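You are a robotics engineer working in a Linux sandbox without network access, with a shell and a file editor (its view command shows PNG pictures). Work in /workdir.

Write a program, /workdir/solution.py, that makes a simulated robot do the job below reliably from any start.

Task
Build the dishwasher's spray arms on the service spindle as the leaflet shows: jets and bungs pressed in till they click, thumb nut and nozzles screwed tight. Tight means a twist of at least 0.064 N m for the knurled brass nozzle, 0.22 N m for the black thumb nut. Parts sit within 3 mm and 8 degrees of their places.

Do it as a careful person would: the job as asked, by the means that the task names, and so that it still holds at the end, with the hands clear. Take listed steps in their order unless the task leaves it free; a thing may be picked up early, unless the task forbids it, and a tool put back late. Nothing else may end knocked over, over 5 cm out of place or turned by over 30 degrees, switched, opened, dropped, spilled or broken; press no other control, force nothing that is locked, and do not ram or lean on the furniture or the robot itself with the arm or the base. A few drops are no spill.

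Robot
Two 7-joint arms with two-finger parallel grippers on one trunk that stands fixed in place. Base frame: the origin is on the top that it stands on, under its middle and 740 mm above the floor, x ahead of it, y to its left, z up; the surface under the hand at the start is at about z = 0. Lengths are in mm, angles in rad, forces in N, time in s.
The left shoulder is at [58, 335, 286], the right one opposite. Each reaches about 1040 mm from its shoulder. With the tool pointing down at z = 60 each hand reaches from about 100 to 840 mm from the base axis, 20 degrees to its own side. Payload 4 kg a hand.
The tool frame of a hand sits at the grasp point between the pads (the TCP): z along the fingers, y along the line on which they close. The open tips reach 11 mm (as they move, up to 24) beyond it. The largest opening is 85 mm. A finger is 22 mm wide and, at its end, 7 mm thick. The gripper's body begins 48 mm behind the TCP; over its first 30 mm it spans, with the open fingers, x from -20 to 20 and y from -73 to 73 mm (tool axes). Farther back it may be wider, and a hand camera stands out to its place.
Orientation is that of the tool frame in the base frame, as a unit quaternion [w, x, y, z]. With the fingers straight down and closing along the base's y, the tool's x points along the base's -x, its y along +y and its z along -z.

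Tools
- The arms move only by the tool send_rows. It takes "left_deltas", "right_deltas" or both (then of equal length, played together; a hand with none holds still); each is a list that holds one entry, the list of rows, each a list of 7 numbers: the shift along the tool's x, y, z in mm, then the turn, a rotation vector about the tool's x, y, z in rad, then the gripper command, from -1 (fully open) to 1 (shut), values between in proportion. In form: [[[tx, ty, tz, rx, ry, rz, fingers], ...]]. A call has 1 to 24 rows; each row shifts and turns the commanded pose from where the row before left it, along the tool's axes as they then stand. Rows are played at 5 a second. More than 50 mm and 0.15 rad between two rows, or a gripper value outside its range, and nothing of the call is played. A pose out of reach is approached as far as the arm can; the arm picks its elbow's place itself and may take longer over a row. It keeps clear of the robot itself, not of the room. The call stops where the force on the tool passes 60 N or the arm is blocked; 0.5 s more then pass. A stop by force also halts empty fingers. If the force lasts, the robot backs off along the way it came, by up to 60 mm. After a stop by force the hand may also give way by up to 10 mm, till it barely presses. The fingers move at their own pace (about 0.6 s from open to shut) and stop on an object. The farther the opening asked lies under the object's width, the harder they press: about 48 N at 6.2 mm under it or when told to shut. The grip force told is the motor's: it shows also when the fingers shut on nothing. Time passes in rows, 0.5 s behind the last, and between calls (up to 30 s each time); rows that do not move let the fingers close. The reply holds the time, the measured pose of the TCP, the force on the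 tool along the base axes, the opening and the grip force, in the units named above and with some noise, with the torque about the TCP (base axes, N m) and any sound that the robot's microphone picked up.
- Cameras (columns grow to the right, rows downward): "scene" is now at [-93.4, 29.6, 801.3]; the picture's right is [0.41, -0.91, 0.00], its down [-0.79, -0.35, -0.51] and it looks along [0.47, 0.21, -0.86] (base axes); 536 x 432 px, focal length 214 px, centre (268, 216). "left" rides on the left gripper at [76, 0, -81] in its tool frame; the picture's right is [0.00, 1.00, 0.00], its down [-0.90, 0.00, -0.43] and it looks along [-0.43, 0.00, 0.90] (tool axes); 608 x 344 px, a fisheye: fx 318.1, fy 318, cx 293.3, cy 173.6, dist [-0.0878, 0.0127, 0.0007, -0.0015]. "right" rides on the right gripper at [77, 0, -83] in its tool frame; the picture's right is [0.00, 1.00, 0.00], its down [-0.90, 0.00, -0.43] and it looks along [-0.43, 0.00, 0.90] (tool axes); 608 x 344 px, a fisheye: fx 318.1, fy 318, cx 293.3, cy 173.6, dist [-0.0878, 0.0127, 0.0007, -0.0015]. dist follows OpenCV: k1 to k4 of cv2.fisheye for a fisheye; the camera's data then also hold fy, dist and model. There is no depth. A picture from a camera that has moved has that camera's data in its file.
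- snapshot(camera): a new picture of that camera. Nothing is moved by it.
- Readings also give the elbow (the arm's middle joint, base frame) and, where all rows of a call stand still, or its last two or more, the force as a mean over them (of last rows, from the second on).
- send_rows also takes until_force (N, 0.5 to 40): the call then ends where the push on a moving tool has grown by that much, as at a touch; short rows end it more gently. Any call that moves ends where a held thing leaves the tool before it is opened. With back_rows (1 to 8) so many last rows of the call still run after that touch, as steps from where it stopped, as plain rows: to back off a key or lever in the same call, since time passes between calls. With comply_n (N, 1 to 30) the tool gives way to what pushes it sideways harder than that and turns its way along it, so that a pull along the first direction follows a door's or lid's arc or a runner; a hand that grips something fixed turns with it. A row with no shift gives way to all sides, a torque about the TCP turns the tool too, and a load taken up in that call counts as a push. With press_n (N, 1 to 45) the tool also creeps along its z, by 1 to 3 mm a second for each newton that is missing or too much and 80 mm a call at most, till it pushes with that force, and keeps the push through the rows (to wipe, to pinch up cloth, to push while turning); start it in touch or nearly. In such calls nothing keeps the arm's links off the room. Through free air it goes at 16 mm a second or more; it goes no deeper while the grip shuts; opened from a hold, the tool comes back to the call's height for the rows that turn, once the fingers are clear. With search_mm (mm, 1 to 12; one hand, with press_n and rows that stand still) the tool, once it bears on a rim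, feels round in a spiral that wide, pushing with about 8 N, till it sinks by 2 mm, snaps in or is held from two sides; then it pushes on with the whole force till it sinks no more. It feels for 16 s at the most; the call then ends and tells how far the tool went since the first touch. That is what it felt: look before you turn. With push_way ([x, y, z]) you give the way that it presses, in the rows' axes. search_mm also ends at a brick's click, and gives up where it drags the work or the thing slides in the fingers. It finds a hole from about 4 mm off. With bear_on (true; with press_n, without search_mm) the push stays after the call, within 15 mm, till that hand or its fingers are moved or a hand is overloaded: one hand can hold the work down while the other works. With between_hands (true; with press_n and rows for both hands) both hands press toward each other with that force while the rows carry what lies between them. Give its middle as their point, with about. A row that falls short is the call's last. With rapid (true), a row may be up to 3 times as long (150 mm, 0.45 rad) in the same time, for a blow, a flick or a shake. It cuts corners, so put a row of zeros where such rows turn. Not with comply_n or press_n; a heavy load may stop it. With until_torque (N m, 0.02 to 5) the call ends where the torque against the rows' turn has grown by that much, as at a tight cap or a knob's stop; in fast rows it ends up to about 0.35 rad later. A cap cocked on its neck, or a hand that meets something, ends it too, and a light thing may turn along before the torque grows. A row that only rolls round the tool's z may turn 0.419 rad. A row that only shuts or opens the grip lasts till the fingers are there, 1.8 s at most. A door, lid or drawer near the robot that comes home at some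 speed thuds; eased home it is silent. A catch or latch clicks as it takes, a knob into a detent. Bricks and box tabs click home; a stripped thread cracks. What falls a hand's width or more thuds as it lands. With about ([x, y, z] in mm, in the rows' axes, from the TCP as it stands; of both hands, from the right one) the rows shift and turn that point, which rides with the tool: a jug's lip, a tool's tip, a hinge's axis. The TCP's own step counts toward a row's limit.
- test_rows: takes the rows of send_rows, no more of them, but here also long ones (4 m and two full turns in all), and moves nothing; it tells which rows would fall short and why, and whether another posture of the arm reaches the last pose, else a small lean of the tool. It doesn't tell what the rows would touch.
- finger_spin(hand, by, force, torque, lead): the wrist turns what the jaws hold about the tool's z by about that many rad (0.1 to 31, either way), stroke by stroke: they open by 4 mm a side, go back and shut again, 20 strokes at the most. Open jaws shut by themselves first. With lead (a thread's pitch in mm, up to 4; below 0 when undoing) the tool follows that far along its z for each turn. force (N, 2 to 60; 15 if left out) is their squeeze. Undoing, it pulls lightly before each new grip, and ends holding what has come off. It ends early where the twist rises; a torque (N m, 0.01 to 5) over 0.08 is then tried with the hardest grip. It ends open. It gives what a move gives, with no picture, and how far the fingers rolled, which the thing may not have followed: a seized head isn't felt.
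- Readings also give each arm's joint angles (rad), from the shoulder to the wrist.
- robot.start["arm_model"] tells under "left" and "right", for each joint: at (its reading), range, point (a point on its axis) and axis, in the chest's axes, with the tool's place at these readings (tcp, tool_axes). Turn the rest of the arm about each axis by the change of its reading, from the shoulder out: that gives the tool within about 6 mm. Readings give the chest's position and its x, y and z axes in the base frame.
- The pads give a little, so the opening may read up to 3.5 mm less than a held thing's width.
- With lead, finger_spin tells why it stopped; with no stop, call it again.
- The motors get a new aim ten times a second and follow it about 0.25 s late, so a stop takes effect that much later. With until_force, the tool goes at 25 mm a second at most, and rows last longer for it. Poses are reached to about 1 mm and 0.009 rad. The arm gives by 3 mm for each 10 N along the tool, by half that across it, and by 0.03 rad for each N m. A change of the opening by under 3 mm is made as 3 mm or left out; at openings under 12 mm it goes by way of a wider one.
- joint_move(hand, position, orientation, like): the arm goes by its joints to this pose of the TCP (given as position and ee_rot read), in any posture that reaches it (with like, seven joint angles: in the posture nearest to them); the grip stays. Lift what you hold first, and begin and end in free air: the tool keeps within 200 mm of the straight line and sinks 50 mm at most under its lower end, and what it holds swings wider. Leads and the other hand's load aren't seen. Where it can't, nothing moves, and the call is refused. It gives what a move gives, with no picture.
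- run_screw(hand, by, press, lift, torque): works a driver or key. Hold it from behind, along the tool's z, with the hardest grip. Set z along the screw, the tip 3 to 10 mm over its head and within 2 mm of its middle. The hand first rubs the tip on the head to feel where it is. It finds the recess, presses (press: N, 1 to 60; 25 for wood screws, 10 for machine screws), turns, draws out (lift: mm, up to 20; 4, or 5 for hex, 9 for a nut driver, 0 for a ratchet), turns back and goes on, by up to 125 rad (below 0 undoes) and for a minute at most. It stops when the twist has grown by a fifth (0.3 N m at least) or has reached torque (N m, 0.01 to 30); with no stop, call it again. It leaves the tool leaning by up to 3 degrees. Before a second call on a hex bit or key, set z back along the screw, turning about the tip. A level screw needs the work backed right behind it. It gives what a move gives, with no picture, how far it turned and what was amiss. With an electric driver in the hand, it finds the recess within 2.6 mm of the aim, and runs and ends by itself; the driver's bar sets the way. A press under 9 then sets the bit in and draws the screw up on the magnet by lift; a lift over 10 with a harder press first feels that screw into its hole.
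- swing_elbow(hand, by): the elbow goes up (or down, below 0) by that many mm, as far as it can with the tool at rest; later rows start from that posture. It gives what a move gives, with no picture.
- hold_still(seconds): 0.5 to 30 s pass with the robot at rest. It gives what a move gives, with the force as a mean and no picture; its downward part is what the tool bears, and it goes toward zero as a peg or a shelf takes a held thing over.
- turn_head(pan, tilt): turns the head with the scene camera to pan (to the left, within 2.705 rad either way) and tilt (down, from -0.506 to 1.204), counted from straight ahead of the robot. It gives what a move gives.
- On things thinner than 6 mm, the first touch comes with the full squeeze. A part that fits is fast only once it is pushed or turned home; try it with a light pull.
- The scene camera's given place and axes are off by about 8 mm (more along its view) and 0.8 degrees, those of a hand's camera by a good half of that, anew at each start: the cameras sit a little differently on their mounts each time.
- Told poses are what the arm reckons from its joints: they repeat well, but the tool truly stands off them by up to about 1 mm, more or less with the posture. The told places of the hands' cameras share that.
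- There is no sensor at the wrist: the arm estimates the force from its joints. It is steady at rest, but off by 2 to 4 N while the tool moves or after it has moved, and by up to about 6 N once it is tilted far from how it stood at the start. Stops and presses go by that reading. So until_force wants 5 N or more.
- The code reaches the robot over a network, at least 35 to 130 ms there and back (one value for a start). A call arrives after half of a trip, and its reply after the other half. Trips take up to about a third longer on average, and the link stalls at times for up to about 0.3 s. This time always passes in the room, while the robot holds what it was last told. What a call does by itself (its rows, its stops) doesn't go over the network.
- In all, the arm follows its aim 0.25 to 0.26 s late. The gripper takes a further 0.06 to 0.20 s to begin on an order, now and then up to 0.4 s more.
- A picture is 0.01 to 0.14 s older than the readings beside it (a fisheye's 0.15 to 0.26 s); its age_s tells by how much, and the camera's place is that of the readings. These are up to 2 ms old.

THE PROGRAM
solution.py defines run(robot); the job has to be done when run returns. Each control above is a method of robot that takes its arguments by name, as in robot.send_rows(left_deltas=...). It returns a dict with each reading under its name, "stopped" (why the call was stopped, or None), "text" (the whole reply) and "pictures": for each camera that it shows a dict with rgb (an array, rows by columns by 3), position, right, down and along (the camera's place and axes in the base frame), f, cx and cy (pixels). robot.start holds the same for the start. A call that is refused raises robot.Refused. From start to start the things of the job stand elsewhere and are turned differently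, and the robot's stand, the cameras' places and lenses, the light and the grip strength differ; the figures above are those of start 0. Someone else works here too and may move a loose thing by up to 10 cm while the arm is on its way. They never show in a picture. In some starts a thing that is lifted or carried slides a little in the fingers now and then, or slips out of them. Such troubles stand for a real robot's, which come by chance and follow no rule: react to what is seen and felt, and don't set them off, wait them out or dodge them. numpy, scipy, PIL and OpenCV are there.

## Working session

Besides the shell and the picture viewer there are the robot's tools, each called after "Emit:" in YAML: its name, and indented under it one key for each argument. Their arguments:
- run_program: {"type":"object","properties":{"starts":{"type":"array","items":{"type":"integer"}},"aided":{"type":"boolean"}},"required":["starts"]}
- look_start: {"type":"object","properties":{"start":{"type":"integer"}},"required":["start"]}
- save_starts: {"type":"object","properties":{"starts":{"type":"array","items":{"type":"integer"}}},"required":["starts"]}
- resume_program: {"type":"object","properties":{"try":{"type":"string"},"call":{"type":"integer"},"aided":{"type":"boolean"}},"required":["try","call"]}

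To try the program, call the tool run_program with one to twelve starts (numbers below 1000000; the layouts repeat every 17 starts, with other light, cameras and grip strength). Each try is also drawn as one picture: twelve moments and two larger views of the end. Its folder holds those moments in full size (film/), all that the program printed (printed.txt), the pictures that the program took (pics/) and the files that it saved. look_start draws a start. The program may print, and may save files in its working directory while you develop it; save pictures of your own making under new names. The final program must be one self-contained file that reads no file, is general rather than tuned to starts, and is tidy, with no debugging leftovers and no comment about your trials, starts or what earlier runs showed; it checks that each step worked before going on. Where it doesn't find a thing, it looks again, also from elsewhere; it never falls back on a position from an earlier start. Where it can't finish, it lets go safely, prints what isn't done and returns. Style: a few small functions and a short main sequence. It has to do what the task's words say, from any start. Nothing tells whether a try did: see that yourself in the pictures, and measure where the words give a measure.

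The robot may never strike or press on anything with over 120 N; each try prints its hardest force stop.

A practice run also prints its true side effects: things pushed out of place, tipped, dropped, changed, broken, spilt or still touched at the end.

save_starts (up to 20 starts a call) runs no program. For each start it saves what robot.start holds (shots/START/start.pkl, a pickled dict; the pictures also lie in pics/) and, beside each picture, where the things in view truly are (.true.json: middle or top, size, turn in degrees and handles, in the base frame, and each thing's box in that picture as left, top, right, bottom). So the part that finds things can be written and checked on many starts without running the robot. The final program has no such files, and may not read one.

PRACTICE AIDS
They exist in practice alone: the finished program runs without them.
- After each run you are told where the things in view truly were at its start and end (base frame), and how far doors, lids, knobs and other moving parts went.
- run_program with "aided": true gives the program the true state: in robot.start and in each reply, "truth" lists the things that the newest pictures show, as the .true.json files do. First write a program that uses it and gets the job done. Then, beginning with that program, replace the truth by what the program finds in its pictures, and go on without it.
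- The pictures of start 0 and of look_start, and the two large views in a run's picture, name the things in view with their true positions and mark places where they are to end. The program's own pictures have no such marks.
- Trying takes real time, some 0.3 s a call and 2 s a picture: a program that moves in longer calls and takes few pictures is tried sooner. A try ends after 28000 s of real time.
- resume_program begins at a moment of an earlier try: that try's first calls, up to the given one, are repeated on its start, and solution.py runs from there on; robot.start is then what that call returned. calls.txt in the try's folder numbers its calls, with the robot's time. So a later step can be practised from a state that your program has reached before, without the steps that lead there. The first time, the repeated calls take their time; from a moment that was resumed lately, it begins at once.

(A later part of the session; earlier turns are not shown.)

```bash
cd /workdir; cat src/a_*.py src/b_*.py src/c_*.py
```

```text
"""Builds the dishwasher's spray arm set on the service spindle.

Lengths are in mm, angles in degrees unless they belong to joints, poses are 4 x 4 matrices.
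A part's own frame has its origin in the middle of its lower end and z along its axis.
"""
import re
import time
from contextlib import suppress
from dataclasses import dataclass, replace
from functools import lru_cache, partial
from itertools import islice, product

import cv2
import numpy as np
from scipy import ndimage
from scipy.spatial.transform import Rotation

UP = np.array([0.0, 0.0, 1.0])


class Setback(Exception):
    """A step did not work out; it may be tried again."""


class Refusal(Setback):
    """The robot did not take an order."""


class Misplaced(Setback):
    """A part that was let go does not sit where it should."""


# ---------------------------------------------------------------- poses and solids

def shift(x=0.0, y=0.0, z=0.0):
    pose = np.eye(4)
    pose[:3, 3] = x, y, z
    return pose


def turn(axis, degrees):
    pose = np.eye(4)
    i, j = {"x": (1, 2), "y": (2, 0), "z": (0, 1)}[axis]
    c, s = np.cos(np.radians(degrees)), np.sin(np.radians(degrees))
    pose[i, i], pose[i, j], pose[j, i], pose[j, j] = c, -s, s, c
    return pose


def frame(position, rotation):
    pose = np.eye(4)
    pose[:3, :3], pose[:3, 3] = rotation, position
    return pose


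def apply(pose, points):
    return np.asarray(points, float) @ np.swapaxes(pose[..., :3, :3], -1, -2) + (
        pose[..., None, :3, 3] if pose.ndim > 2 else pose[:3, 3])


def unit(vector):
    return vector / (np.linalg.norm(vector, axis=-1, keepdims=True) + 1e-12)


def heading(vector):
    return np.degrees(np.arctan2(vector[1], vector[0]))


def angle(a, b):
    return np.degrees(np.arccos(np.clip(unit(a) @ unit(b), -1, 1)))


def circle(radius, count):
    a = np.linspace(0, 2 * np.pi, count, endpoint=False)
    return radius * np.column_stack([np.cos(a), np.sin(a), 0 * a])


inv = np.linalg.inv
DOWN = turn("y", 180)
CAMERA_AHEAD = turn("x", 180)


def box(x, y, z):
    """A solid is (pose of its middle, half sizes, radius by which it is rounded about z)."""
    return shift(*np.mean([x, y, z], 1)), np.abs(np.diff([x, y, z]).ravel()) / 2, 0.0


def rod(radius, z):
    return shift(z=np.mean(z)), np.array([0, 0, (z[1] - z[0]) / 2]), radius


def placed(pose, solids):
    return [(pose @ middle, half, radius) for middle, half, radius in solids]


def clearance(balls, solids):
    """The least gap between balls (rows of x, y, z, radius) and solids, told up to 30 mm."""
    balls = balls.reshape(-1, 4)
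    low, high = (balls[:, :3] - balls[:, 3:]).min(0), (balls[:, :3] + balls[:, 3:]).max(0)
    least = 30.0
    for middle, half, radius in solids:
        span = np.abs(middle[:3, :3]) @ (half + [radius, radius, 0]) + least
        if (middle[:3, 3] + span < low).any() or (middle[:3, 3] - span > high).any():
            continue
        d = np.abs((balls[:, :3] - middle[:3, 3]) @ middle[:3, :3]) - half
        side = np.hypot(*np.maximum(d[:, :2], 0).T) + np.minimum(d[:, :2].max(1), 0) - radius
        gap = np.hypot(np.maximum(side, 0), np.maximum(d[:, 2], 0)) + np.minimum(np.maximum(side, d[:, 2]), 0)
        least = min(least, (gap - balls[:, 3]).min())
    return least


def fill(x, y, z, radius):
    """Balls that fill a box."""
    steps = [np.linspace(a + radius, b - radius, int(np.ceil((b - a - 2 * radius) / (1.5 * radius))) + 1)
             if b - a > 2 * radius else [(a + b) / 2] for a, b in (x, y, z)]
    return np.array([[*p, radius] for p in product(*steps)])


def carried(poses, balls):
    points = apply(np.asarray(poses), balls[:, :3])
    return np.concatenate([points, np.broadcast_to(balls[:, 3:], points[..., :1].shape)], -1)


# ---------------------------------------------------------------- the arms

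PAD = 11.0          # half the width of a finger
FULL = 85.0         # the widest opening
EFFORT = np.array([1, 1, 1, 1, 1.5, 1.5, 0.5])
HAND = np.vstack([fill((-20, 20), (-44, 44), (-95, -46), 8), fill((-58, -30), (-20, 20), (-118, -76), 7),
                  fill((40, 100), (-16, 16), (-122, -77), 8), fill((-52, 85), (-52, 52), (-185, -130), 24),
                  [[0, 0, -122, 42], [0, 0, -200, 48], [0, 0, -250, 48]]])


def reach(opening):
    """How far the finger tips stand beyond the TCP."""
    return np.sqrt(57 ** 2 - (opening / 2 - 6) ** 2) - 32.8


@lru_cache(None)
def hand_balls(opening):
    """The hand as balls in the tool's frame."""
    y, z = opening / 2, reach(opening)
    link = [fill((-19, 19), (b - 16, b), (c - 8, c + 8), 8)
            for b, c in np.linspace((y + 30, z - 46), (67 + opening / 11, -64), 5)]
    finger = np.vstack([fill((-PAD, PAD), (y, y + 7), (z - 10, z), 1.75),
                        fill((-PAD, PAD), (y, y + 13.5), (z - 35, z - 7), 3.4),
                        fill((-16, 16), (y, y + 24), (z - 56, z - 33), 6), *link])
    return np.vstack([finger, finger * [1, -1, 1, 1], HAND])


class Arm:
    """One arm: its kinematics, its readings and its moves."""

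    def __init__(self, robot, side):
        self.robot, self.side = robot, side
        model = robot.start["arm_model"][side]
        points = np.array(model["point"]) + robot.start["chest position"]
        self.low, self.high = np.array(model["range"]).T
        self.shoulder = np.array([*points[0, :2], points[1, 2]])
        self.upper, self.fore = np.linalg.norm(points[[3, 5]] - points[[1, 3]], axis=1)
        self.hand = np.linalg.norm(np.add(model["tcp"], robot.start["chest position"]) - points[5])
        self.sign, along = np.ones(7), [UP, points[3] - points[1], points[5] - points[3], points[6] - points[5]]
        self.sign[::2] = np.sign(np.sum(np.array(model["axis"])[::2] * along, 1))
        self.lens = np.eye(4)
        self.rest = np.array([240, 700 * np.sign(self.shoulder[1]), 340])
        self.load = self.grip = self.held = self.origin = self.way_out = None
        self.clicks = 0
        self.read(robot.start)
        self.asked = FULL

    def read(self, reply):
        self.reply = reply
        w, x, y, z = reply[self.side + "_ee_rot"]
        self.pose = frame(reply[self.side + "_position"], Rotation.from_quat([x, y, z, w]).as_matrix())
        self.joints = np.array(reply[self.side + "_joint angles"])
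        self.force = np.array(reply[self.side + "_force"])
        self.opening, self.squeeze = reply[self.side + "_opening"], reply[self.side + "_grasp_force"]
        self.clicks += len(re.findall("heard:.*(snap|click)", reply.get("text", "")))
        empty = self.opening < 4 or self.squeeze < 3
        if self.load and (empty or self.opening < self.held - 3):
            thing, self.held = self.load, self.opening
            if empty:
                self.unload().gone = True
            raise Setback(f"the {thing.kind.name} slipped")
        return reply

    def do(self, control, **arguments):
        try:
            return self.read(getattr(self.robot, control)(**arguments))
        except self.robot.Refused as refusal:
            raise Refusal(str(refusal)) from refusal

    def load_up(self, thing, grip, origin):
        """Notes what the hand holds, how, and the descent by which it can put it back."""
        self.load, self.grip, self.held, self.origin = thing, grip, self.opening, origin

    def unload(self):
        thing, self.load = self.load, None
        thing.pose = self.pose @ inv(self.grip)
        return thing

    @property
    def parked(self):
        return abs(self.pose[1, 3] - self.rest[1]) < 20 and self.pose[2, 3] > self.rest[2] - 20

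    def forward(self, joints):
        """Elbow, wrist and tool pose for rows of joint angles."""
        q = np.atleast_2d(joints) * self.sign
        upper = Rotation.from_euler("ZYZ", q[:, :3])
        fore = upper * Rotation.from_euler("Y", q[:, 3:4])
        tool = fore * Rotation.from_euler("ZYZ", q[:, 4:] + [0, 0, np.pi])
        elbow = self.shoulder + upper.apply(UP) * self.upper
        wrist = elbow + fore.apply(UP) * self.fore
        poses = np.tile(np.eye(4), (len(q), 1, 1))
        poses[:, :3, :3], poses[:, :3, 3] = tool.as_matrix(), wrist + tool.apply(UP) * self.hand
        return elbow, wrist, poses

    def postures(self, pose):
        """Joint angles for a tool pose, one row per elbow swivel and branch, and what each costs."""
        line = pose[:3, 3] - pose[:3, 2] * self.hand - self.shoulder
        far = np.linalg.norm(line)
        if not self.upper - self.fore + 1 < far < self.upper + self.fore - 12:
            return None
        swivel = np.radians(np.arange(-60, 61, 12.0))
        along = (self.upper ** 2 - self.fore ** 2 + far ** 2) / (2 * far)
        side = unit(np.cross(UP, line))
        out = np.outer(np.cos(swivel), np.cross(line / far, side)) + np.outer(np.sin(swivel), side)
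        elbow = line / far * along + out * np.sqrt(self.upper ** 2 - along ** 2)
        z, fore = unit(elbow), unit(line - elbow)
        y = unit(np.cross(z, fore))
        bend = np.arccos(np.sum(z * fore, 1))
        first = zyz(np.stack([np.cross(y, z), y, z], 2))
        last = zyz(np.stack([np.cross(y, fore), y, fore], 1) @ pose[:3, :3] * [-1, -1, 1])
        q = np.vstack([np.column_stack([a, bend, b]) for a in first for b in last]) * self.sign
        q = (q + np.pi) % (2 * np.pi) - np.pi
        room = np.minimum(q - self.low, self.high - q).min(1)
        cost = (np.tile(swivel, 4) ** 2 + 0.15 * q[:, 2] ** 2 + 0.1 * q[:, 4] ** 2
                + 8 * np.maximum(0.3 - room, 0) + 6 * np.maximum(0.35 - np.abs(q[:, 5]), 0))
        return q, np.where(room > 0.06, cost, np.inf)

    def posture(self, poses, start, gap=None):
        """The best joint angles at the first of some poses, such that the others follow smoothly."""
        found = [self.postures(pose) for pose in poses]
        if any(f is None for f in found):
            return None, np.inf
        q = np.array([f[0] for f in found])
        cost = np.max([f[1] for f in found], 0) + 0.35 * (np.abs(q[0] - start) * EFFORT).max(1)
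        if len(poses) > 1:
            cost[np.abs(np.diff(q, axis=0)).max((0, 2)) > 0.7] = np.inf
        for best in np.argsort(cost)[:6]:
            if np.isfinite(cost[best]) and (gap is None or gap(self.link_balls(q[:, best])) > 8):
                return q[0, best], cost[best]
        return None, np.inf

    def raised(self, joints, height, aside=(0, 0)):
        """The nearest posture with the tool higher, and aside, by so much."""
        found = self.postures(shift(*aside, height) @ self.forward(joints)[2][0])
        if found is None:
            return joints
        far = np.abs(found[0] - joints).max(1) + np.isinf(found[1]) * 9
        return found[0][far.argmin()] if far.min() < 1.2 else joints

    def link_balls(self, joints):
        elbow, wrist, _ = self.forward(joints)
        points = np.concatenate([np.linspace((self.shoulder + elbow) / 2, elbow, 5), np.linspace(elbow, wrist, 7)])
        return np.concatenate([points, np.full(points[..., :1].shape, 52.0)], -1)

    def solids(self):
        """This arm as it stands, as an obstacle for the other."""
        elbow, wrist, poses = self.forward(self.joints)
        ends = [self.shoulder, elbow[0], wrist[0], poses[0, :3, 3]]
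        return [(frame(a, Rotation.align_vectors([b - a], [UP])[0].as_matrix()) @ middle, half, radius)
                for a, b, wide in zip(ends, ends[1:], (70, 70, 105))
                for middle, half, radius in [rod(wide, (-50, np.linalg.norm(b - a) + 50))]]

    def send(self, rows, **options):
        fingers = 1 - 2 * self.asked / FULL
        rows = [[*map(float, row), float(fingers)] for row in rows]
        return self.do("send_rows", **{self.side + "_deltas": [rows]}, **options)

    def rows_to(self, pose, step):
        way = inv(self.pose) @ pose
        spin = Rotation.from_matrix(way[:3, :3]).as_rotvec()
        n = int(np.ceil(max(np.linalg.norm(way[:3, 3]) / step, np.linalg.norm(spin) / 0.12, 1)))
        return [[*Rotation.from_rotvec(-spin * i / n).apply(way[:3, 3] / n), *spin / n] for i in range(n)]

    def glide(self, pose, step=30, **options):
        """Goes straight to a pose; tells whether it got there."""
        rows = self.rows_to(pose, step)
        for i in range(0, len(rows), 24):
            if self.send(rows[i:i + 24], **options)["stopped"]:
                return False
        return np.linalg.norm(self.pose[:3, 3] - pose[:3, 3]) < 2.5

    def nudge(self, way, step=10, **options):
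        """Shifts the tool by a vector in the base frame."""
        return self.glide(shift(*way) @ self.pose, step, **options)

    def lower(self, pose):
        """Lets the tool down till it bears on something; tells how far above a pose that is."""
        for _ in range(4):
            height = self.pose[2, 3]
            if self.glide(pose, 4, until_force=8) or height - self.pose[2, 3] < 1:
                break
        return self.pose[2, 3] - pose[2, 3]

    def press(self, force, rows=None, **options):
        """Pushes straight down."""
        rows = np.zeros((3, 6)) if rows is None else rows
        return self.send(rows, press_n=force, push_way=(-self.pose[2, :3]).tolist(), **options)

    def fingers(self, opening):
        self.asked = float(np.clip(opening, 0, FULL))
        self.send(np.zeros((1, 6)))

    def close_on(self, width, least):
        """Shuts the fingers no harder than carrying needs: a hard squeeze would fling a round part that slips."""
        for opening in np.arange(width - 2.5, least - 4, -3.2):
            self.fingers(opening)
            if self.squeeze > 10:
                return least < self.opening < width + 3
        return False

    def swing(self, start, end, pose=None, splits=4):
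        """Follows the straight line between two sets of joint angles, in pieces that keep close to it."""
        line = self.forward(np.linspace(start, end, 9))[2]
        points, pose = line[:, :3, 3], line[-1] if pose is None else pose
        bulge = np.linalg.norm(points - np.linspace(points[0], points[-1], 9), axis=1).max()
        if not splits or bulge < 130 and points[:, 2].min() > points[[0, -1], 2].min() - 30:
            x, y, z, w = Rotation.from_matrix(pose[:3, :3]).as_quat().tolist()
            with suppress(Refusal):
                if self.do("joint_move", hand=self.side, position=pose[:3, 3].tolist(),
                           orientation=[w, x, y, z], like=end.tolist())["stopped"]:
                    raise Setback(f"the {self.side} arm is held up")
                return
        if not splits:
            raise Setback(f"the {self.side} arm finds no way")
        self.swing(start, (start + end) / 2, None, splits - 1)
        self.swing((start + end) / 2, end, pose, splits - 1)


def zyz(m):
    """Both sets of z-y-z Euler angles of rotation matrices."""
    a = np.column_stack([np.arctan2(m[:, 1, 2], m[:, 0, 2]), np.arccos(np.clip(m[:, 2, 2], -1, 1)),
                         np.arctan2(m[:, 2, 1], -m[:, 2, 0])])
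    return a, a * [1, -1, 1] + [np.pi, 0, np.pi]


# ---------------------------------------------------------------- the things of the job

@dataclass(eq=False)
class Kind:
    """A shape: convex pieces for the cameras, solids for the planner."""
    name: str
    colour: str
    pieces: list
    solids: list
    round: bool
    hold: float = 0     # how far above its foot the finger tips take it
    leans: tuple = ()   # the tilts at which it may rest aslant

    def __post_init__(self):
        corners = np.vstack(self.pieces)
        low, high = corners.min(0), corners.max(0)
        self.size, self.middle = high - low, (low + high) / 2
        _, self.width, self.height = self.size
        self.balls = fill(*zip(low, high), min(high - low) / 2)
        self.span = np.linalg.norm(high - low) / 2


@dataclass(eq=False)
class Thing:
    kind: Kind
    pose: np.ndarray
    loose: bool = True
    views: tuple = ()   # the pictures taken since it came to lie here
    score: float = 1    # how clearly they showed it
    gone: bool = False  # it has to be looked for
    sure: bool = False  # it was looked for, and found where it had been

    @property
    def middle(self):
        return apply(self.pose, self.kind.middle)

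    @property
    def solids(self):
        return placed(self.pose, self.kind.solids)

    def inside(self, point):
        """How far within a flat thing's outline a point lies."""
        return (self.kind.size / 2 - np.abs(apply(inv(self.pose), point)))[:2].min()


def turned(name, colour, hold, *pieces, leans=()):
    """A round part; each piece is a list of (height, radius)."""
    corners = [np.vstack([circle(r, 24) + UP * z for z, r in piece]) for piece in pieces]
    solids = [rod(max(r for _, r in piece), (piece[0][0], piece[-1][0])) for piece in pieces]
    return Kind(name, colour, corners, solids, True, hold, leans)


def slab(name, colour, height, *quarter, hold=0, leans=()):
    """A flat thing, from the corners of a quarter of its outline."""
    mirrored = product(quarter, (1.0, -1.0), (1.0, -1.0), (0, height))
    corners = np.array([(x * i, y * j, z) for (x, y), i, j, z in mirrored])
    return Kind(name, colour, [corners], [box(*zip(corners.min(0), corners.max(0)))], False, hold, leans)


RING = turned("bearing ring", "white", 1.5, [(0, 17), (9, 17)])
SLEEVE = turned("spacer sleeve", "white", 12, [(0, 12.5), (30, 12.5)])
NUT = turned("thumb nut", "black", 4, [(0, 11.3), (4.5, 11.3)], [(4.5, 12), (7, 17), (18, 17)])
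JET = turned("jet", "blue", 9.5, [(0, 3), (1.5, 4.4), (8, 4.4)], [(8, 8), (19.3, 8), (23.4, 6)])
BUNG = turned("bung", "red", 10.5, [(0, 5), (1.5, 6.4), (9, 6.4)], [(9, 10.5), (22, 10.5)], leans=(61,))
NOZZLE = turned("nozzle", "brass", 9, [(0, 2.6), (1.2, 3.8), (7, 3.8)], [(7, 9.4), (19.5, 9.4), (25, 4)],
                leans=(46, 135))
WASH_ARM = slab("wash arm", "grey", 22, (0, 20.5), (157, 14), (162, 10), hold=4, leans=(45, -45))
RINSE_ARM = slab("rinse arm", "grey", 14, (0, 13.5), (96, 9.8), (100, 6), hold=1.5, leans=(45, -45))
JET_HOLES, BUNG_HOLES, NOZZLE_HOLES = (45, -45, 80, -80, 113, -113), (146, -146), (83, -83)     # along the arms
BIG_BLOCK = slab("big block", "wood", 14, (87.5, 41.5))
SMALL_BLOCK = slab("small block", "wood", 14, (42, 18))

PLATE = slab("stand", "grey", 8, (67.5, 162))
PLATE.pieces[0][:, 2] *= 0.8    # its bevelled edge shows a little below its top
SPINDLE = shift(-17.5)    # the spindle's foot in the plate's frame
PLATE.solids += placed(SPINDLE, [
    rod(22, (0, 20)), rod(15.5, (0, 28)), rod(6, (0, 118)), box((61, 73), (-18.5, 18.5), (0, 89)),
    *[s for j in (1, -1) for s in (box((61, 73), (j * 11.5, j * 18.5), (0, 100)),
                                   box((-16, 16), (j * 124, j * 154), (0, 37)),
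                                   box((-23, 23), (j * 124, j * 136), (0, 51)))]])


@dataclass
class Seat:
    """A part's place on the spindle, with the heights that its foot passes on the way there."""
    kind: Kind
    rim: float          # it meets the spindle or its hole
    rest: float         # it sinks no farther by itself
    home: float         # it is pressed or screwed home
    x: float = 0
    y: float = 0
    heading: float = 0
    lead: float = 0     # of its thread
    twist: float = 0    # N m to tighten it with, well above what counts as tight
    part: Thing = None
    clicks: int = 0     # how many had been heard before the part came
    turned: float = 0   # rad
    slides: int = 0

    @property
    def in_arm(self):
        """The place is a hole in a spray arm."""
        return bool(self.x or self.y)

    def lowest(self, grip):
        """How low the part's foot gets while it is held."""
        return max(self.rest, self.rim + SKIM - grip.free_foot) if self.in_arm else self.rest

    def pose(self, stand, height):
        return stand.pose @ SPINDLE @ shift(self.x, self.y, height) @ turn("z", self.heading)


def leaflet():
    return [Seat(RING, 118, 28, 28),
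            Seat(WASH_ARM, 118, 37, 37, heading=90),
            *[Seat(JET, 59, 52, 51, y=y) for y in JET_HOLES],
            *[Seat(BUNG, 59, 56, 50, y=y) for y in BUNG_HOLES],
            Seat(SLEEVE, 118, 59, 59),
            Seat(RINSE_ARM, 118, 89, 89),
            Seat(NUT, 118, 112, 103, lead=1.5, twist=0.4),
            *[Seat(NOZZLE, 103, 99, 96, x=x, lead=1, twist=0.15) for x in NOZZLE_HOLES]]


# ---------------------------------------------------------------- the room to move in

CELL = 8.0
CORNER = np.array([-140.0, -900.0, 0.0])
FLOOR = CORNER + CELL * np.stack(np.meshgrid(np.arange(130), np.arange(255), [0], indexing="ij"), -1)[:, :, 0]
TALLEST = 275       # nothing on the bench is taller than the leaflet
ROBOT = [rod(75, (0, 900))] + [s for y in (330, -330) for s in placed(shift(60, y), [rod(62, (0, 345))])]
ROUGH = np.vstack([fill((-22, 22), (-72, 72), (-90, 24), 22), fill((-60, 102), (-24, 24), (-126, -74), 24),
                   HAND[HAND[:, 3] > 20]])


def bulk(arm):
    """The hand and its load, roughly, as balls in the tool's frame."""
    return ROUGH if arm.load is None else np.vstack([ROUGH, carried(inv(arm.grip), arm.load.kind.balls)])


def skirting(start, end):
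    """Five points on a short line between two places in the stand's frame that passes over little of its plate."""
    def risk(line):
        return sum(np.linalg.norm(b - a) * (1 + 6 * (np.abs(np.linspace(a, b, 20)) < half + 20).all(1).mean())
                   for a, b in zip(line[:, :2], line[1:, :2]))

    half, lines = PLATE.size[:2] / 2, [np.linspace(start, end, 5)]
    for x, y in (half + 40) * list(product((1, -1), repeat=2)):
        for gate in np.array([[x, end[1], end[2]], [end[0], y, end[2]]]):
            far, near = np.array([[-x, y, end[2]], [x, y, end[2]]])
            lines += [np.array([*np.linspace(start, gate, 4), end]),
                      np.array([*np.linspace(start, near, 3), gate, end]), np.array([start, far, near, gate, end])]
    return min(lines, key=risk)


class Scene:
    """Known things as solids, and all else that stands on the bench as a field of distances."""

    def __init__(self, arms):
        self.arms, self.ready, self.things, self.lost, self.stand = arms, [], [], [], None
        self.margin, self.setbacks, self.dice = CELL / 2, 0, np.random.default_rng(0)
        self.misses = []    # the tool poses at which the fingers did not get their part
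        self.set_clutter(np.full(FLOOR.shape[:2], TALLEST))

    def set_clutter(self, heights):
        self.heights = heights
        self.room = ndimage.distance_transform_edt(np.arange(0, TALLEST + 110, CELL) >= heights[..., None], CELL)

    @property
    def clicks(self):
        return sum(arm.clicks for arm in self.arms)

    def other(self, arm):
        return self.arms[arm is self.arms[0]]

    def whim(self):
        """A random amount that grows with the setbacks of a step, so that it is not tried the same way again."""
        return self.dice.uniform(0, max(self.setbacks - 1, 0))

    @property
    def fixtures(self):
        """What stands up from the stand."""
        return [s for thing in self.things if thing.kind.hold and not thing.loose for s in thing.solids] + (
            self.stand.solids[1:] if self.stand else [])

    def gap(self, balls, skip=None, more=()):
        balls = balls.reshape(-1, 4)
        room = ndimage.map_coordinates(self.room, (balls[:, :3] - CORNER).T / CELL, order=1, mode="nearest")
        solids = [s for thing in self.things if thing is not skip for s in thing.solids]
        return min((np.minimum(room - self.margin, balls[:, 2]) - balls[:, 3]).min(),
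                   clearance(balls, [*solids, *ROBOT, *more]))

    def path_gap(self, arm, path):
        """The least gap of arm, hand and load along straight lines between sets of joint angles."""
        q = np.vstack([np.linspace(a, b, int(np.abs(b - a).max() / 0.08) + 2) for a, b in zip(path, path[1:])])
        balls = np.vstack([carried(arm.forward(q)[2], bulk(arm)).reshape(-1, 4), arm.link_balls(q).reshape(-1, 4)])
        return self.gap(balls, arm.load, self.other(arm).solids())

    def leeway(self, arm, top):
        """How far under a pose a load can be carried in free air: what is carried low does not fall far."""
        need = min(22, self.gap(carried(top, bulk(arm)), arm.load) - 1)
        for depth in range(0, 250, 10):
            balls = carried(shift(z=-depth - 10) @ top, bulk(arm))
            if self.gap(balls, arm.load) < need or (balls[:, 2] - balls[:, 3]).min() < 40:
                return depth
        return 0

    def detour(self, arm, start, goal):
        """Three postures on a way round the stand, or None: a part that falls on it may roll under the spray arms."""
        ends = apply(inv(self.stand.pose), arm.forward([start, goal])[2][:, :3, 3])
        line = apply(self.stand.pose, skirting(*ends))
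        along = np.linalg.norm(np.diff(line, axis=0), axis=1).cumsum()
        vias = start + np.outer(along[:-1] / along[-1], goal - start)
        vias = [arm.raised(via, 0, (point - pose[:3, 3])[:2])
                for via, point, pose in zip(vias, line[1:], arm.forward(vias)[2])]
        return vias if np.abs(arm.forward(vias)[2][:, :2, 3] - line[1:-1, :2]).max() < 1 else None

    def low_paths(self, arm, start, vias, goal):
        """Ways through some postures, each raised or sunk; the low ones come first."""
        lifts = [260 - pose[2, 3] - self.leeway(arm, shift(z=260 - pose[2, 3]) @ pose) for pose in arm.forward(vias)[2]]
        for more in sorted(product((0, 30, 70), repeat=len(vias)), key=sum):
            yield [start, *map(arm.raised, vias, np.add(lifts, more)), goal]

    def paths(self, arm, start, goal):
        """Ways from one set of joint angles to another, those with the least harm from a slip first."""
        vias = arm.load and arm.load.kind.round and self.detour(arm, start, goal)
        if vias:
            yield from self.low_paths(arm, start, vias, goal)
        if arm.load:
            yield from self.low_paths(arm, start, np.linspace(start, goal, 5)[1:-1], goal)
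        yield [start, goal]
        for height in (80, 160, 260):
            yield [start, arm.raised((start + goal) / 2, height), goal]
            yield [start, arm.raised(start, height), arm.raised(goal, height), goal]
        for spread in np.linspace(0.2, 0.9, 150):
            via = np.clip((start + goal) / 2 + self.dice.normal(0, spread, 7), arm.low + 0.2, arm.high - 0.2)
            yield [start, arm.raised(start, 160), via, arm.raised(goal, 160), goal]
        for share, bend in product((1, 0.5, 0), (1.2, 0.7)):    # by way of a raised posture, turned to the front
            yield [start, *([q[0] * share, 0.1, q[2] * share, bend, *q[4:]] for q in (start, goal)), goal]

    def route(self, arm, goal):
        """A free way for an arm to some joint angles, or None."""
        need = min(22 if arm.load is None else 16, *(self.path_gap(arm, [q, q]) - 3 for q in (arm.joints, goal)))
        best, widest = None, 3
        for path in map(np.array, self.paths(arm, arm.joints, goal)):
            gap = self.path_gap(arm, path)
            if gap > need:
                return path
            if gap > widest:
                best, widest = path, gap
        return best

    def travel(self, arm, pose, joints):
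        """Takes the tool through free air to a pose; tells whether there was a way."""
        path = self.route(arm, joints)
        if path is None:
            arm.nudge(UP * 50 * (arm.pose[2, 3] < TALLEST), 25)
            return False
        for a, b in zip(path, path[1:-1]):
            arm.swing(a, b)
        arm.swing(*path[-2:], pose)
        return True

    def visit(self, arm, poses):
        """Goes to the handiest of some poses; tells whether there was one."""
        gap = partial(self.gap, skip=arm.load, more=self.other(arm).solids())
        plans = [(*arm.posture([pose], arm.joints, gap), pose) for pose in poses if gap(carried(pose, ROUGH)) > 15]
        plans.sort(key=lambda plan: plan[1] + self.whim())
        return any(self.travel(arm, pose, joints) for joints, _, pose in plans[:3] if joints is not None)

    def use(self, arm):
        """Makes room for one arm."""
        self.park(self.other(arm))

    def park(self, arm):
        if not arm.parked:
            if not self.visit(arm, [shift(*arm.rest) @ turn("z", a) @ CAMERA_AHEAD for a in range(0, 360, 30)]):
                raise Setback(f"the {arm.side} arm cannot draw back")
```

```bash
cd /workdir; cat src/d_*.py src/e_*.py
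```

```text
# ---------------------------------------------------------------- pictures

MIRRORING = ("grey", "white")       # the sides of such things take on the green of the bench
COLOURLESS = (*MIRRORING, "black")


def ramp(value, none, full):
    return np.clip((value - none) / (full - none), 0, 1)


class View:
    """A hand camera's picture, with its colours taken relative to the green of the bench."""

    def __init__(self, arm, picture):
        self.arm = arm
        self.mount = frame(picture["position"], np.transpose([picture[k] for k in ("right", "down", "along")]))
        self.focal, self.centre = np.array([picture["f"], picture["fy"]]), np.array([picture["cx"], picture["cy"]])
        self.bend = [*picture["dist"][::-1], 1]
        rgb = cv2.GaussianBlur(picture["rgb"].astype(np.float32), (0, 0), 0.6)
        self.seen = cv2.erode(self.free_field(rgb), np.ones((7, 7), np.uint8), borderValue=0).astype(np.float32)
        red, green, blue = cv2.split(rgb / self.bench_colour(rgb[self.seen > 0]))
        self.light = (red + green + blue) / 3
        self.purple = ((red + blue) / 2 - green) / (self.light + 0.1)
        self.warm = (red - blue) / (self.light + 0.1)
        bench = (1 - self.share("any")) * self.seen
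        self.light /= (cv2.blur(self.light * bench, (61, 61)) + 0.03) / (cv2.blur(bench, (61, 61)) + 0.03)

    def free_field(self, rgb):
        """The pixels inside the lens circle that the fingers leave free."""
        free = np.ones(rgb.shape[:2], np.uint8)
        _, labels = cv2.connectedComponents((cv2.blur(rgb, (3, 3)).max(2) < 6).astype(np.uint8))
        free[np.isin(labels, labels[[0, 0, -1, -1], [0, -1, 0, -1]]) & (labels > 0)] = 0
        balls = carried(self.arm.pose, hand_balls(round(self.arm.opening))[:-len(HAND)])
        sizes = (balls[:, 3] + 4) * self.focal[0] / np.linalg.norm(balls[:, :3] - self.pose[:3, 3], axis=1)
        for (u, v), size in zip(self.project(balls[:, :3]), sizes):
            cv2.circle(free, (int(u), int(v)), int(size), 0, -1)
        return free

    def hide(self, solids):
        """Leaves out of the picture what some solids cover."""
        corners = np.array(list(product((-1, -0.5, 0, 0.5, 1), (-1, 1), (-1, 1))))[:, None]
        for middle, half, radius in solids:
            pixels = self.project(apply(middle, (corners * half + circle(radius + 1.5, 12)).reshape(-1, 3)))
            cv2.fillConvexPoly(self.seen, cv2.convexHull(pixels.astype(np.int32)), 0)

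    @staticmethod
    def bench_colour(pixels):
        pixels = pixels[::5] + 1
        tint = pixels / pixels[:, 1:2]
        green = (pixels[:, 1] > 45) & (tint[:, 0] < 1.03) & (tint[:, 2] < 0.95) & (tint[:, 0] + tint[:, 2] < 1.8)
        if green.sum() < 200:
            return np.float32([125, 138, 107])
        return np.median(tint[green], 0) * np.percentile(pixels[green, 1], 70).astype(np.float32)

    @property
    def pose(self):
        return self.mount @ self.arm.lens

    def project(self, points):
        pose = self.pose
        local = (points - pose[:3, 3]) @ pose[:3, :3]
        out = np.hypot(local[..., 0], local[..., 1]) + 1e-9
        tilt = np.minimum(np.arctan2(out, local[..., 2]), 1.5)
        return local[..., :2] * (tilt * np.polyval(self.bend, tilt ** 2) / out)[..., None] * self.focal + self.centre

    def drowns(self, colour, point):
        """Tells whether a white part would be lost in the glare round a point."""
        pixels = self.project(point + circle(26, 18))[None]
        return colour == "white" and np.sum(sample(self.seen, pixels) * np.sign(sample(self.light, pixels) - 1.6)) > 0

    def share(self, colour):
        """How well each pixel has a colour: 0 for not at all, 1 or more for clearly."""
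        purple, warm, light = self.purple, self.warm, self.light
        if colour == "blue":
            return ramp(-warm, 0.25, 0.7)
        if colour == "red":
            return ramp(purple, 0.22, 0.42) * ramp(warm, 0.2, 0.6)
        if colour == "brass":
            return ramp(warm - 3 * purple, 0.25, 0.85)
        if colour == "wood":
            return ramp(warm, 0.2, 0.5)
        if colour == "any":
            return np.maximum(ramp(purple, 0.02, 0.11), ramp(np.abs(warm), 0.2, 0.5))
        plain = ramp(np.abs(warm), 0.5, 0.3)
        if colour == "black":
            sheen = ramp(cv2.blur(purple, (3, 3)), 0.025, 0.09) * plain * ramp(light, 1.05, 0.8)
            return np.maximum(sheen, -np.log(np.clip(light, 0.05, 1)) / 0.9)
        if colour == "white":
            return ramp(purple, 0.04, 0.105) * plain * np.log(np.maximum(light / 0.7, 1)) / 0.5
        return ramp(purple, 0.05, 0.125)


def sample(image, pixels):
    return cv2.remap(image, pixels.astype(np.float32), None, cv2.INTER_LINEAR)


def outline(view, kind, pose):
    """Points on a thing's silhouette, their pixels, and the way out of it there."""
    eye, hulls, found = view.pose[:3, 3], [], []
    for piece in kind.pieces:
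        corners = apply(pose, piece)
        if kind.colour in MIRRORING and (abs(pose[2, 2]) > 0.8 or not kind.round):
            corners = corners[((piece - kind.middle) * np.round(pose[2, :3]) > 0).any(1)]
        if not len(corners):
            continue
        flat = ((corners - eye)[:, :2] * eye[2] / (eye[2] - corners[:, 2:])).astype(np.float32)
        order = cv2.convexHull(flat, returnPoints=False).ravel()
        hulls.append(np.column_stack([corners, flat])[[*order, order[0]]])
    for hull in hulls:
        along = np.append(0, np.linalg.norm(np.diff(hull[:, 3:], axis=0), axis=1).cumsum())
        stops = np.linspace(0, along[-1], int(min(along[-1] / 1.5, 150)), endpoint=False)
        points = np.column_stack([np.interp(stops, along, column) for column in hull.T])
        pixels = view.project(points[:, :3])
        ways = unit(np.roll(pixels, -1, 0) - np.roll(pixels, 1, 0))[:, ::-1] * [-1, 1]
        outer = [all(cv2.pointPolygonTest(other[:, 3:].astype(np.float32), point[3:].tolist(), False) < 0
                     for other in hulls if other is not hull) for point in points]
        found.append(np.column_stack([points[:, :3], pixels, ways])[outer])
    return np.split(np.vstack(found), [3, 5], 1)


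def edges(view, share, kind, pose, within):
    """For the visible points of the silhouette: how far out the picture's edge lies, and how clear it is."""
    points, pixels, ways = outline(view, kind, pose)
    steps = np.arange(-within - 3, within + 3.1, 0.25)
    lines = pixels[:, None] + ways[:, None] * steps[:, None]
    seen = sample(view.seen, lines[:, len(steps) // 2 + np.array([-8, 8])]).min(1) > 0.99
    slope = np.arange(-12, 13) * np.exp(-(np.arange(-12, 13) / 6.5) ** 2)
    drop = -ndimage.correlate1d(sample(share, lines), slope / slope[13:].sum())[:, 12:-12]
    drop *= sample(view.seen, lines)[:, 12:-12]
    best = (drop * (1 - 0.4 * (steps[12:-12] / within) ** 2)).argmax(1)
    return points[seen], ways[seen], steps[12:-12][best][seen], drop[np.arange(len(best)), best][seen], seen.mean()


def match(kind, pose, shares):
    """How clearly a thing shows at a pose, from 0 to 1; shares holds the colour's share for each view."""
    clear, weights, most = [], [], 0
    for view, share in shares.items():
        ray = view.pose[:3, 3] - pose[:3, 3]
        zoom = max(0.75 * view.focal[0] / np.linalg.norm(ray), 1)
        _, _, miss, drop, seen = edges(view, share, kind, pose, round(5 * zoom) / 2)
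        most = max(most, seen if kind.round else 1)
        if len(miss) > 10:
            glare = np.clip(np.median(miss) / zoom, -1.25, 0.5)
            clear += list(ramp(drop, 0.1, 0.65) * np.exp(-(miss / zoom - glare) ** 2))
            weights += [unit(ray)[2] ** 2 / (ray @ ray)] * len(miss)
    return np.average(clear, weights=weights) * min(0.3 + most, 1) if len(clear) > 15 else 0.0


def fit(kind, pose, shares, within=(6, 3, 1.5), roam=50, rise=0.1, lean=0.2, lens_of=None):
    """Lays a thing's silhouette on the edges in the pictures, searching so many mm to either side.

    roam, rise and lean tell how far its place, height and tilt may give.
    With lens_of, that arm's camera mount is fitted too.
    """
    lens = [8, 8, 8, 0.02, 0.02, 0.02] if lens_of else [1e-6] * 6
    stiff = np.array([roam, roam, rise, np.radians(lean), np.radians(lean), roam / 100, *lens, 1]) ** -2.0
    total = np.zeros(13)
    for span in within:
        middle, rows, misses, clear = apply(pose, kind.middle), [], [], []
        for view, share in shares.items():
            eye, axes = view.pose[:3, 3], view.pose[:3, :3]
            width = round(max(span * view.focal[0] / np.linalg.norm(eye - middle), 2))
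            points, ways, miss, drop, _ = edges(view, share, kind, pose, width)
            moves = view.project(points[:, None] + np.eye(3)) - view.project(points)[:, None]
            slope = np.einsum("nkj,nj->nk", moves, ways)
            rows.append(np.column_stack([slope, np.cross(points - middle, slope), -slope @ axes,
                                         -np.cross(points - eye, slope) @ axes, np.ones(len(points))]))
            misses.append(miss)
            clear.append(ramp(drop, 0.15, 0.6))
        rows, misses, clear = np.vstack(rows), np.concatenate(misses) - total[12], np.concatenate(clear)
        step = np.zeros(13)
        for tolerance in span * np.array([2, 1, 0.6, 0.4, 0.4]):
            weights = clear / (1 + ((misses - rows @ step) / tolerance) ** 2) ** 2
            pull = rows.T @ (weights * misses) - stiff * total
            step = np.linalg.solve(rows.T * weights @ rows + np.diag(stiff), pull)
        total += step
        pose = frame(middle + step[:3], Rotation.from_rotvec(step[3:6]).as_matrix()) @ shift(*-middle) @ pose
        if lens_of:
            lens_of.lens = lens_of.lens @ frame(step[6:9], Rotation.from_rotvec(step[9:12]).as_matrix())
    return pose


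# ---------------------------------------------------------------- finding things

PLAN = np.stack(np.meshgrid(np.arange(-20, 760, 2.0), np.arange(-800, 1100, 2.0), [0], indexing="ij"), -1)[:, :, 0]


def plan_of(kind, views, measure):
    """A measure of a kind's colour all over the bench, as seen from above."""
    level = PLAN + UP * (kind.height if kind.colour in MIRRORING else 11)
    total, weights = np.zeros(PLAN.shape[:2], np.float32), 0.02
    for view in views:
        pixels = view.project(level)
        seen = sample(view.seen, pixels)
        weight = seen * unit(view.pose[:3, 3] - level)[..., 2].astype(np.float32) ** 4
        total, weights = total + weight * measure(sample(view.share(kind.colour), pixels), seen), weights + weight
    return total / weights


def roundness(radius, plan, seen):
    """For each place of a plan: on how much of a circle round it the colour falls off sharply."""
    slopes, votes = np.dstack(np.gradient(plan)), 0
    for way in circle(1, 16)[:, :2].astype(np.float32):
        drop = ramp(slopes @ -way, 0, 0.15) * seen
        steps = [np.round(way * (radius + more) / -2).astype(int) for more in (-2, 0, 2)]
        votes += np.max([np.roll(drop, step, (0, 1)) for step in steps], 0)
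    return votes / 16


def likeness(kind, plan, a):
    """For each place of a plan: how much more colour lies on a kind's footprint than around it."""
    size = int(kind.span / 2) + 9
    body = np.zeros((2 * size + 1,) * 2, np.uint8)
    corners = apply(turn("z", a), np.vstack(kind.pieces))[:, 1::-1] / 2 + size
    cv2.fillConvexPoly(body, cv2.convexHull(corners.round().astype(np.int32)), 1)
    away = ndimage.distance_transform_edt(1 - body)
    rim = (away > 2) & (away < 7)
    return cv2.filter2D(plan, -1, body / body.sum() - rim / rim.sum())


def spots(kind, views, least=0.15):
    """Places (x, y, heading) at which the pictures look like a kind, best first."""
    headings = [0] if kind.round else np.arange(-90, 90, 5)
    if kind.round and kind.colour in COLOURLESS:     # the stand's plate can be as white or as black
        scores = [plan_of(kind, views, partial(roundness, kind.width / 2))]
    else:
        plan = plan_of(kind, views, lambda share, _: share)
        scores = [likeness(kind, plan, a) for a in headings]
    best = np.max(scores, 0)
    peaks = np.argwhere((best == ndimage.maximum_filter(best, int(kind.width / 2))) & (best > least))
    return [(*PLAN[i, j, :2], headings[np.argmax([score[i, j] for score in scores])])
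            for i, j in sorted(peaks, key=lambda peak: -best[tuple(peak)])]


def settled(kind, axis, degrees):
    """A thing turned about its middle and let down onto the bench."""
    pose = turn(axis, degrees) @ shift(*-kind.middle)
    return shift(z=-apply(pose, np.vstack(kind.pieces))[:, 2].min()) @ pose


def turned_over(kind):
    return shift(z=kind.height) @ turn("x", 180)


def rolled_up(pose):
    """A round part's pose, turned about its axis so that its own x points up as far as it can."""
    return pose @ turn("z", heading(pose[2]))


def leans(kind, pose):
    """Tells whether a part rests aslant, which is hard to read from pictures."""
    if not kind.round:
        return 0.1 < abs(pose[2, 1]) < 0.95
    return bool(kind.leans) and 0.3 < abs(pose[2, 2]) < 0.87


def stance(kind, pose):
    """1 for a part that stands upright, -1 for one upside down, 0 for one on its side."""
    return 0 if leans(kind, pose) else round(pose[2, 2])


def rests(kind, ground):
    """The ways a thing may have come to rest at a place."""
    if not kind.round:
        on_edge = [ground @ turn("y", taper) @ settled(kind, "x", 90) for taper in (-2, 0, 2) if kind.hold]
        return [ground, *on_edge, *(ground @ settled(kind, "x", roll) for roll in kind.leans)]
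    headed = len(kind.pieces) > 1
    return [ground] + [ground @ turned_over(kind)] * headed + [
        ground @ turn("z", a) @ settled(kind, "y", -tilt)
        for tilt, a in product((90, *kind.leans), range(0, 360 if headed else 180, 45))]


def floor_at(things, point):
    """The height of what a part at a point lies on."""
    return max([0] + [thing.kind.height for thing in things if not thing.kind.hold and thing.inside(point) > -3])


def clearest(views, colour, point, count=4):
    """The views that show a point best, each with its share of a colour."""
    rays = {view: view.pose[:3, 3] - point for view in views
            if sample(view.seen, view.project(point[None, None]))[0, 0] and not view.drowns(colour, point)}
    ranked = sorted(rays, key=lambda view: np.linalg.norm(rays[view]) / unit(rays[view])[2])
    return {view: view.share(colour) for view in ranked[:count]}


def right_way_round(kind, pose, views):
    """A lying part's pose or its reverse, whichever the pictures favour one by one."""
    reverse = pose @ turned_over(kind)
    singles = [{view: share} for view, share in clearest(views, kind.colour, pose[:3, 3], 6).items()]
    return max(pose, reverse, key=lambda p: sum(match(kind, fit(kind, p, one, (4, 3, 1.5)), one) for one in singles))


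def right_way_up(kind, pose, views):
    """A spray arm's pose or the one turned over, whichever has the holes of its top where the pictures show them."""
    hole = np.vstack([circle(radius, 12) for radius in (1.5, 3, 4.5, 6)])

    def shown(pose, view, x):
        points = apply(pose, hole + [x, 0, kind.height])
        pixels, facing = view.project(points)[None], max(unit(view.pose[:3, 3] - points[0]) @ pose[:3, 2], 0)
        marks = np.log(sample(view.light, pixels) + 0.05).std() + sample(view.share("blue"), pixels).mean()
        return sample(view.seen, pixels).min() * facing * (marks - 0.12)

    holes = JET_HOLES if kind is WASH_ARM else NOZZLE_HOLES
    return max(pose, pose @ turned_over(kind), key=lambda p: sum(shown(p, view, x) for view in views for x in holes))


def collar_line(middle, views):
    """How dark a line the slanting views show where the collar of a thumb nut on its head would stand."""
    arc = np.roll(circle(11.3, 48), 5, 0)[:11] + UP * 6.75
    arcs, depths = arc + np.outer(np.arange(-6, 6.1, 0.5), [1, 0, 0])[:, None], []
    for view in views:
        ray = view.pose[:3, 3] - middle
        if angle(ray, UP) > 18:
            pixels = view.project(middle + apply(turn("z", heading(ray)), arcs))
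            light = np.log(sample(view.light, pixels) + 0.02).mean(1)
            depths.append(max((np.minimum(light[:-12], light[12:]) - light[6:-6]).max(), 0))
    return np.mean(depths or 0)


def doubt(kind, pose, views):
    """What speaks against a round part leaning, or standing on its head or on a narrow rim."""
    if pose[2, 2] < -0.8:
        return 0.2 - min(collar_line(apply(pose, kind.middle), views), 0.3) if kind is NUT else 0.1
    if pose[2, 2] > 0.8:
        return 0
    return max(0.6 - kind.height / kind.width, 0) + 0.03 * (abs(pose[2, 2]) > 0.3)


def rating(kind, pose, shares):
    """How likely a pose is; the slanting faces of a spray arm mirror the bench, so little of them need show."""
    score = match(kind, pose, shares)
    if kind.round:
        return score - doubt(kind, pose, shares)
    return max(score - 0.1, 0.42 + score / 4) if leans(kind, pose) else score


def identify(kind, views, spot, things):
    """The best pose for a thing of a kind near a spot, and how clearly it shows there."""
    x, y, a = spot
    shares = clearest(views, kind.colour, np.array([x, y, 11.0]), 4 if kind.round else 8)
    if not shares:
        return None, 0
    within = (14, 8, 4, 2, 1.5) if not kind.round else (kind.width / 3, 4, 3, 1.5)
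    fits = [(floor, fit(kind, pose, shares, within))
            for floor in {floor_at(things, point) for point in circle(12, 8) + [x, y, 0]}
            for pose in rests(kind, shift(x, y, floor) @ turn("z", a))]
    scores = [rating(kind, pose, shares) - 0.15 * (floor != floor_at(things, apply(pose, kind.middle)))
              for floor, pose in fits]
    pose, score = fits[np.argmax(scores)][1], max(scores)
    if not kind.hold:
        return pose, score
    if len(kind.pieces) > 1 and abs(pose[2, 2]) < 0.3 < score:
        pose = fit(kind, right_way_round(kind, pose, views), shares, (3, 1.5))
    leaning = fit(kind, pose, shares, within, rise=4, lean=20)
    sunk = -apply(leaning, np.vstack(kind.pieces))[:, 2].min()
    if sunk > 1:
        leaning = fit(kind, shift(z=sunk) @ leaning, shares, (3, 1.5))
    better = rating(kind, leaning, shares)
    if angle(leaning[:3, 2], pose[:3, 2]) > (10 if kind.round else 1.5) and better > score + 0.12:
        pose, score = leaning, better
    if kind.round:
        return rolled_up(pose), score
    return pose if leans(kind, pose) else right_way_up(kind, pose, shares), score


def in_work_area(scene, x, y):
    """Tells whether a place belongs to this job, rather than to the next one or to the leaflet."""
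    i, j = np.round((np.array([x, y]) - CORNER[:2]) / CELL).astype(int)
    return abs(y - scene.stand.middle[1]) < 520 and scene.heights[i, j] < 100


def covered(thing):
    """The cells of the bench under a thing and just around it."""
    local = np.abs(apply(inv(thing.pose), FLOOR + thing.middle * UP) - thing.kind.middle)
    return (local < thing.kind.size / 2 + 12).all(-1)


def credible(scene, thing):
    """Any straight edge looks like a spray arm that is not flat, so that counts only where the bench was free."""
    return thing.kind.round or stance(thing.kind, thing.pose) or np.mean(scene.heights[covered(thing)] > 0) < 0.15


def detect(scene, kind, count, views, middle, far):
    """Up to so many things of a kind, at most so far from a point, that are none of the known things."""
    def free(x, y, others):
        solids = [s for t in others if t.loose or not kind.round or kind.colour in COLOURLESS for s in t.solids]
        return clearance(np.array([x, y, 12 if kind.round else 10, 3.0]), solids) > 0

    places = [(x, y, a) for x, y, a in spots(kind, views) if np.hypot(x - middle[0], y - middle[1]) < far
              and in_work_area(scene, x, y) and free(x, y, scene.things)]
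    candidates, found = [identify(kind, views, spot, scene.things) for spot in places[:count + 5]], []
    for pose, score in sorted(candidates, key=lambda pair: -pair[1]):
        thing = Thing(kind, pose, kind.hold > 0, tuple(views), score)
        if score > 0.45 and credible(scene, thing) and free(*thing.middle[:2], scene.things + found):
            found.append(thing)
    return found[:count]


def clutter(views, things):
    """How high something may stand on each cell of the bench, leaving out the known things."""
    benches = {view: cv2.erode(np.uint8((cv2.blur(view.share("any"), (3, 3)) < 0.3) * view.seen), np.ones((5, 5)))
               for view in views}
    heights, standing = np.zeros(FLOOR.shape[:2]), np.ones(FLOOR.shape[:2], bool)
    for thing in things:
        standing &= ~covered(thing)
    for z in np.arange(CELL / 2, TALLEST, CELL):
        for view, bench in benches.items():
            u, v = np.clip(view.project(FLOOR[standing] + UP * z), 0, np.subtract(bench.shape[::-1], 1)).astype(int).T
            standing[standing] = bench[v, u] == 0
        heights += standing * CELL
    heights = np.where(heights > CELL, heights, ndimage.grey_opening(heights, 3))
    past_ends = np.sum(heights == 0, 0) < 10    # there is room for a hand, but no ground for a part
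    return np.where(past_ends & np.any([sample(view.seen, view.project(FLOOR)) for view in views], 0), CELL, heights)
```

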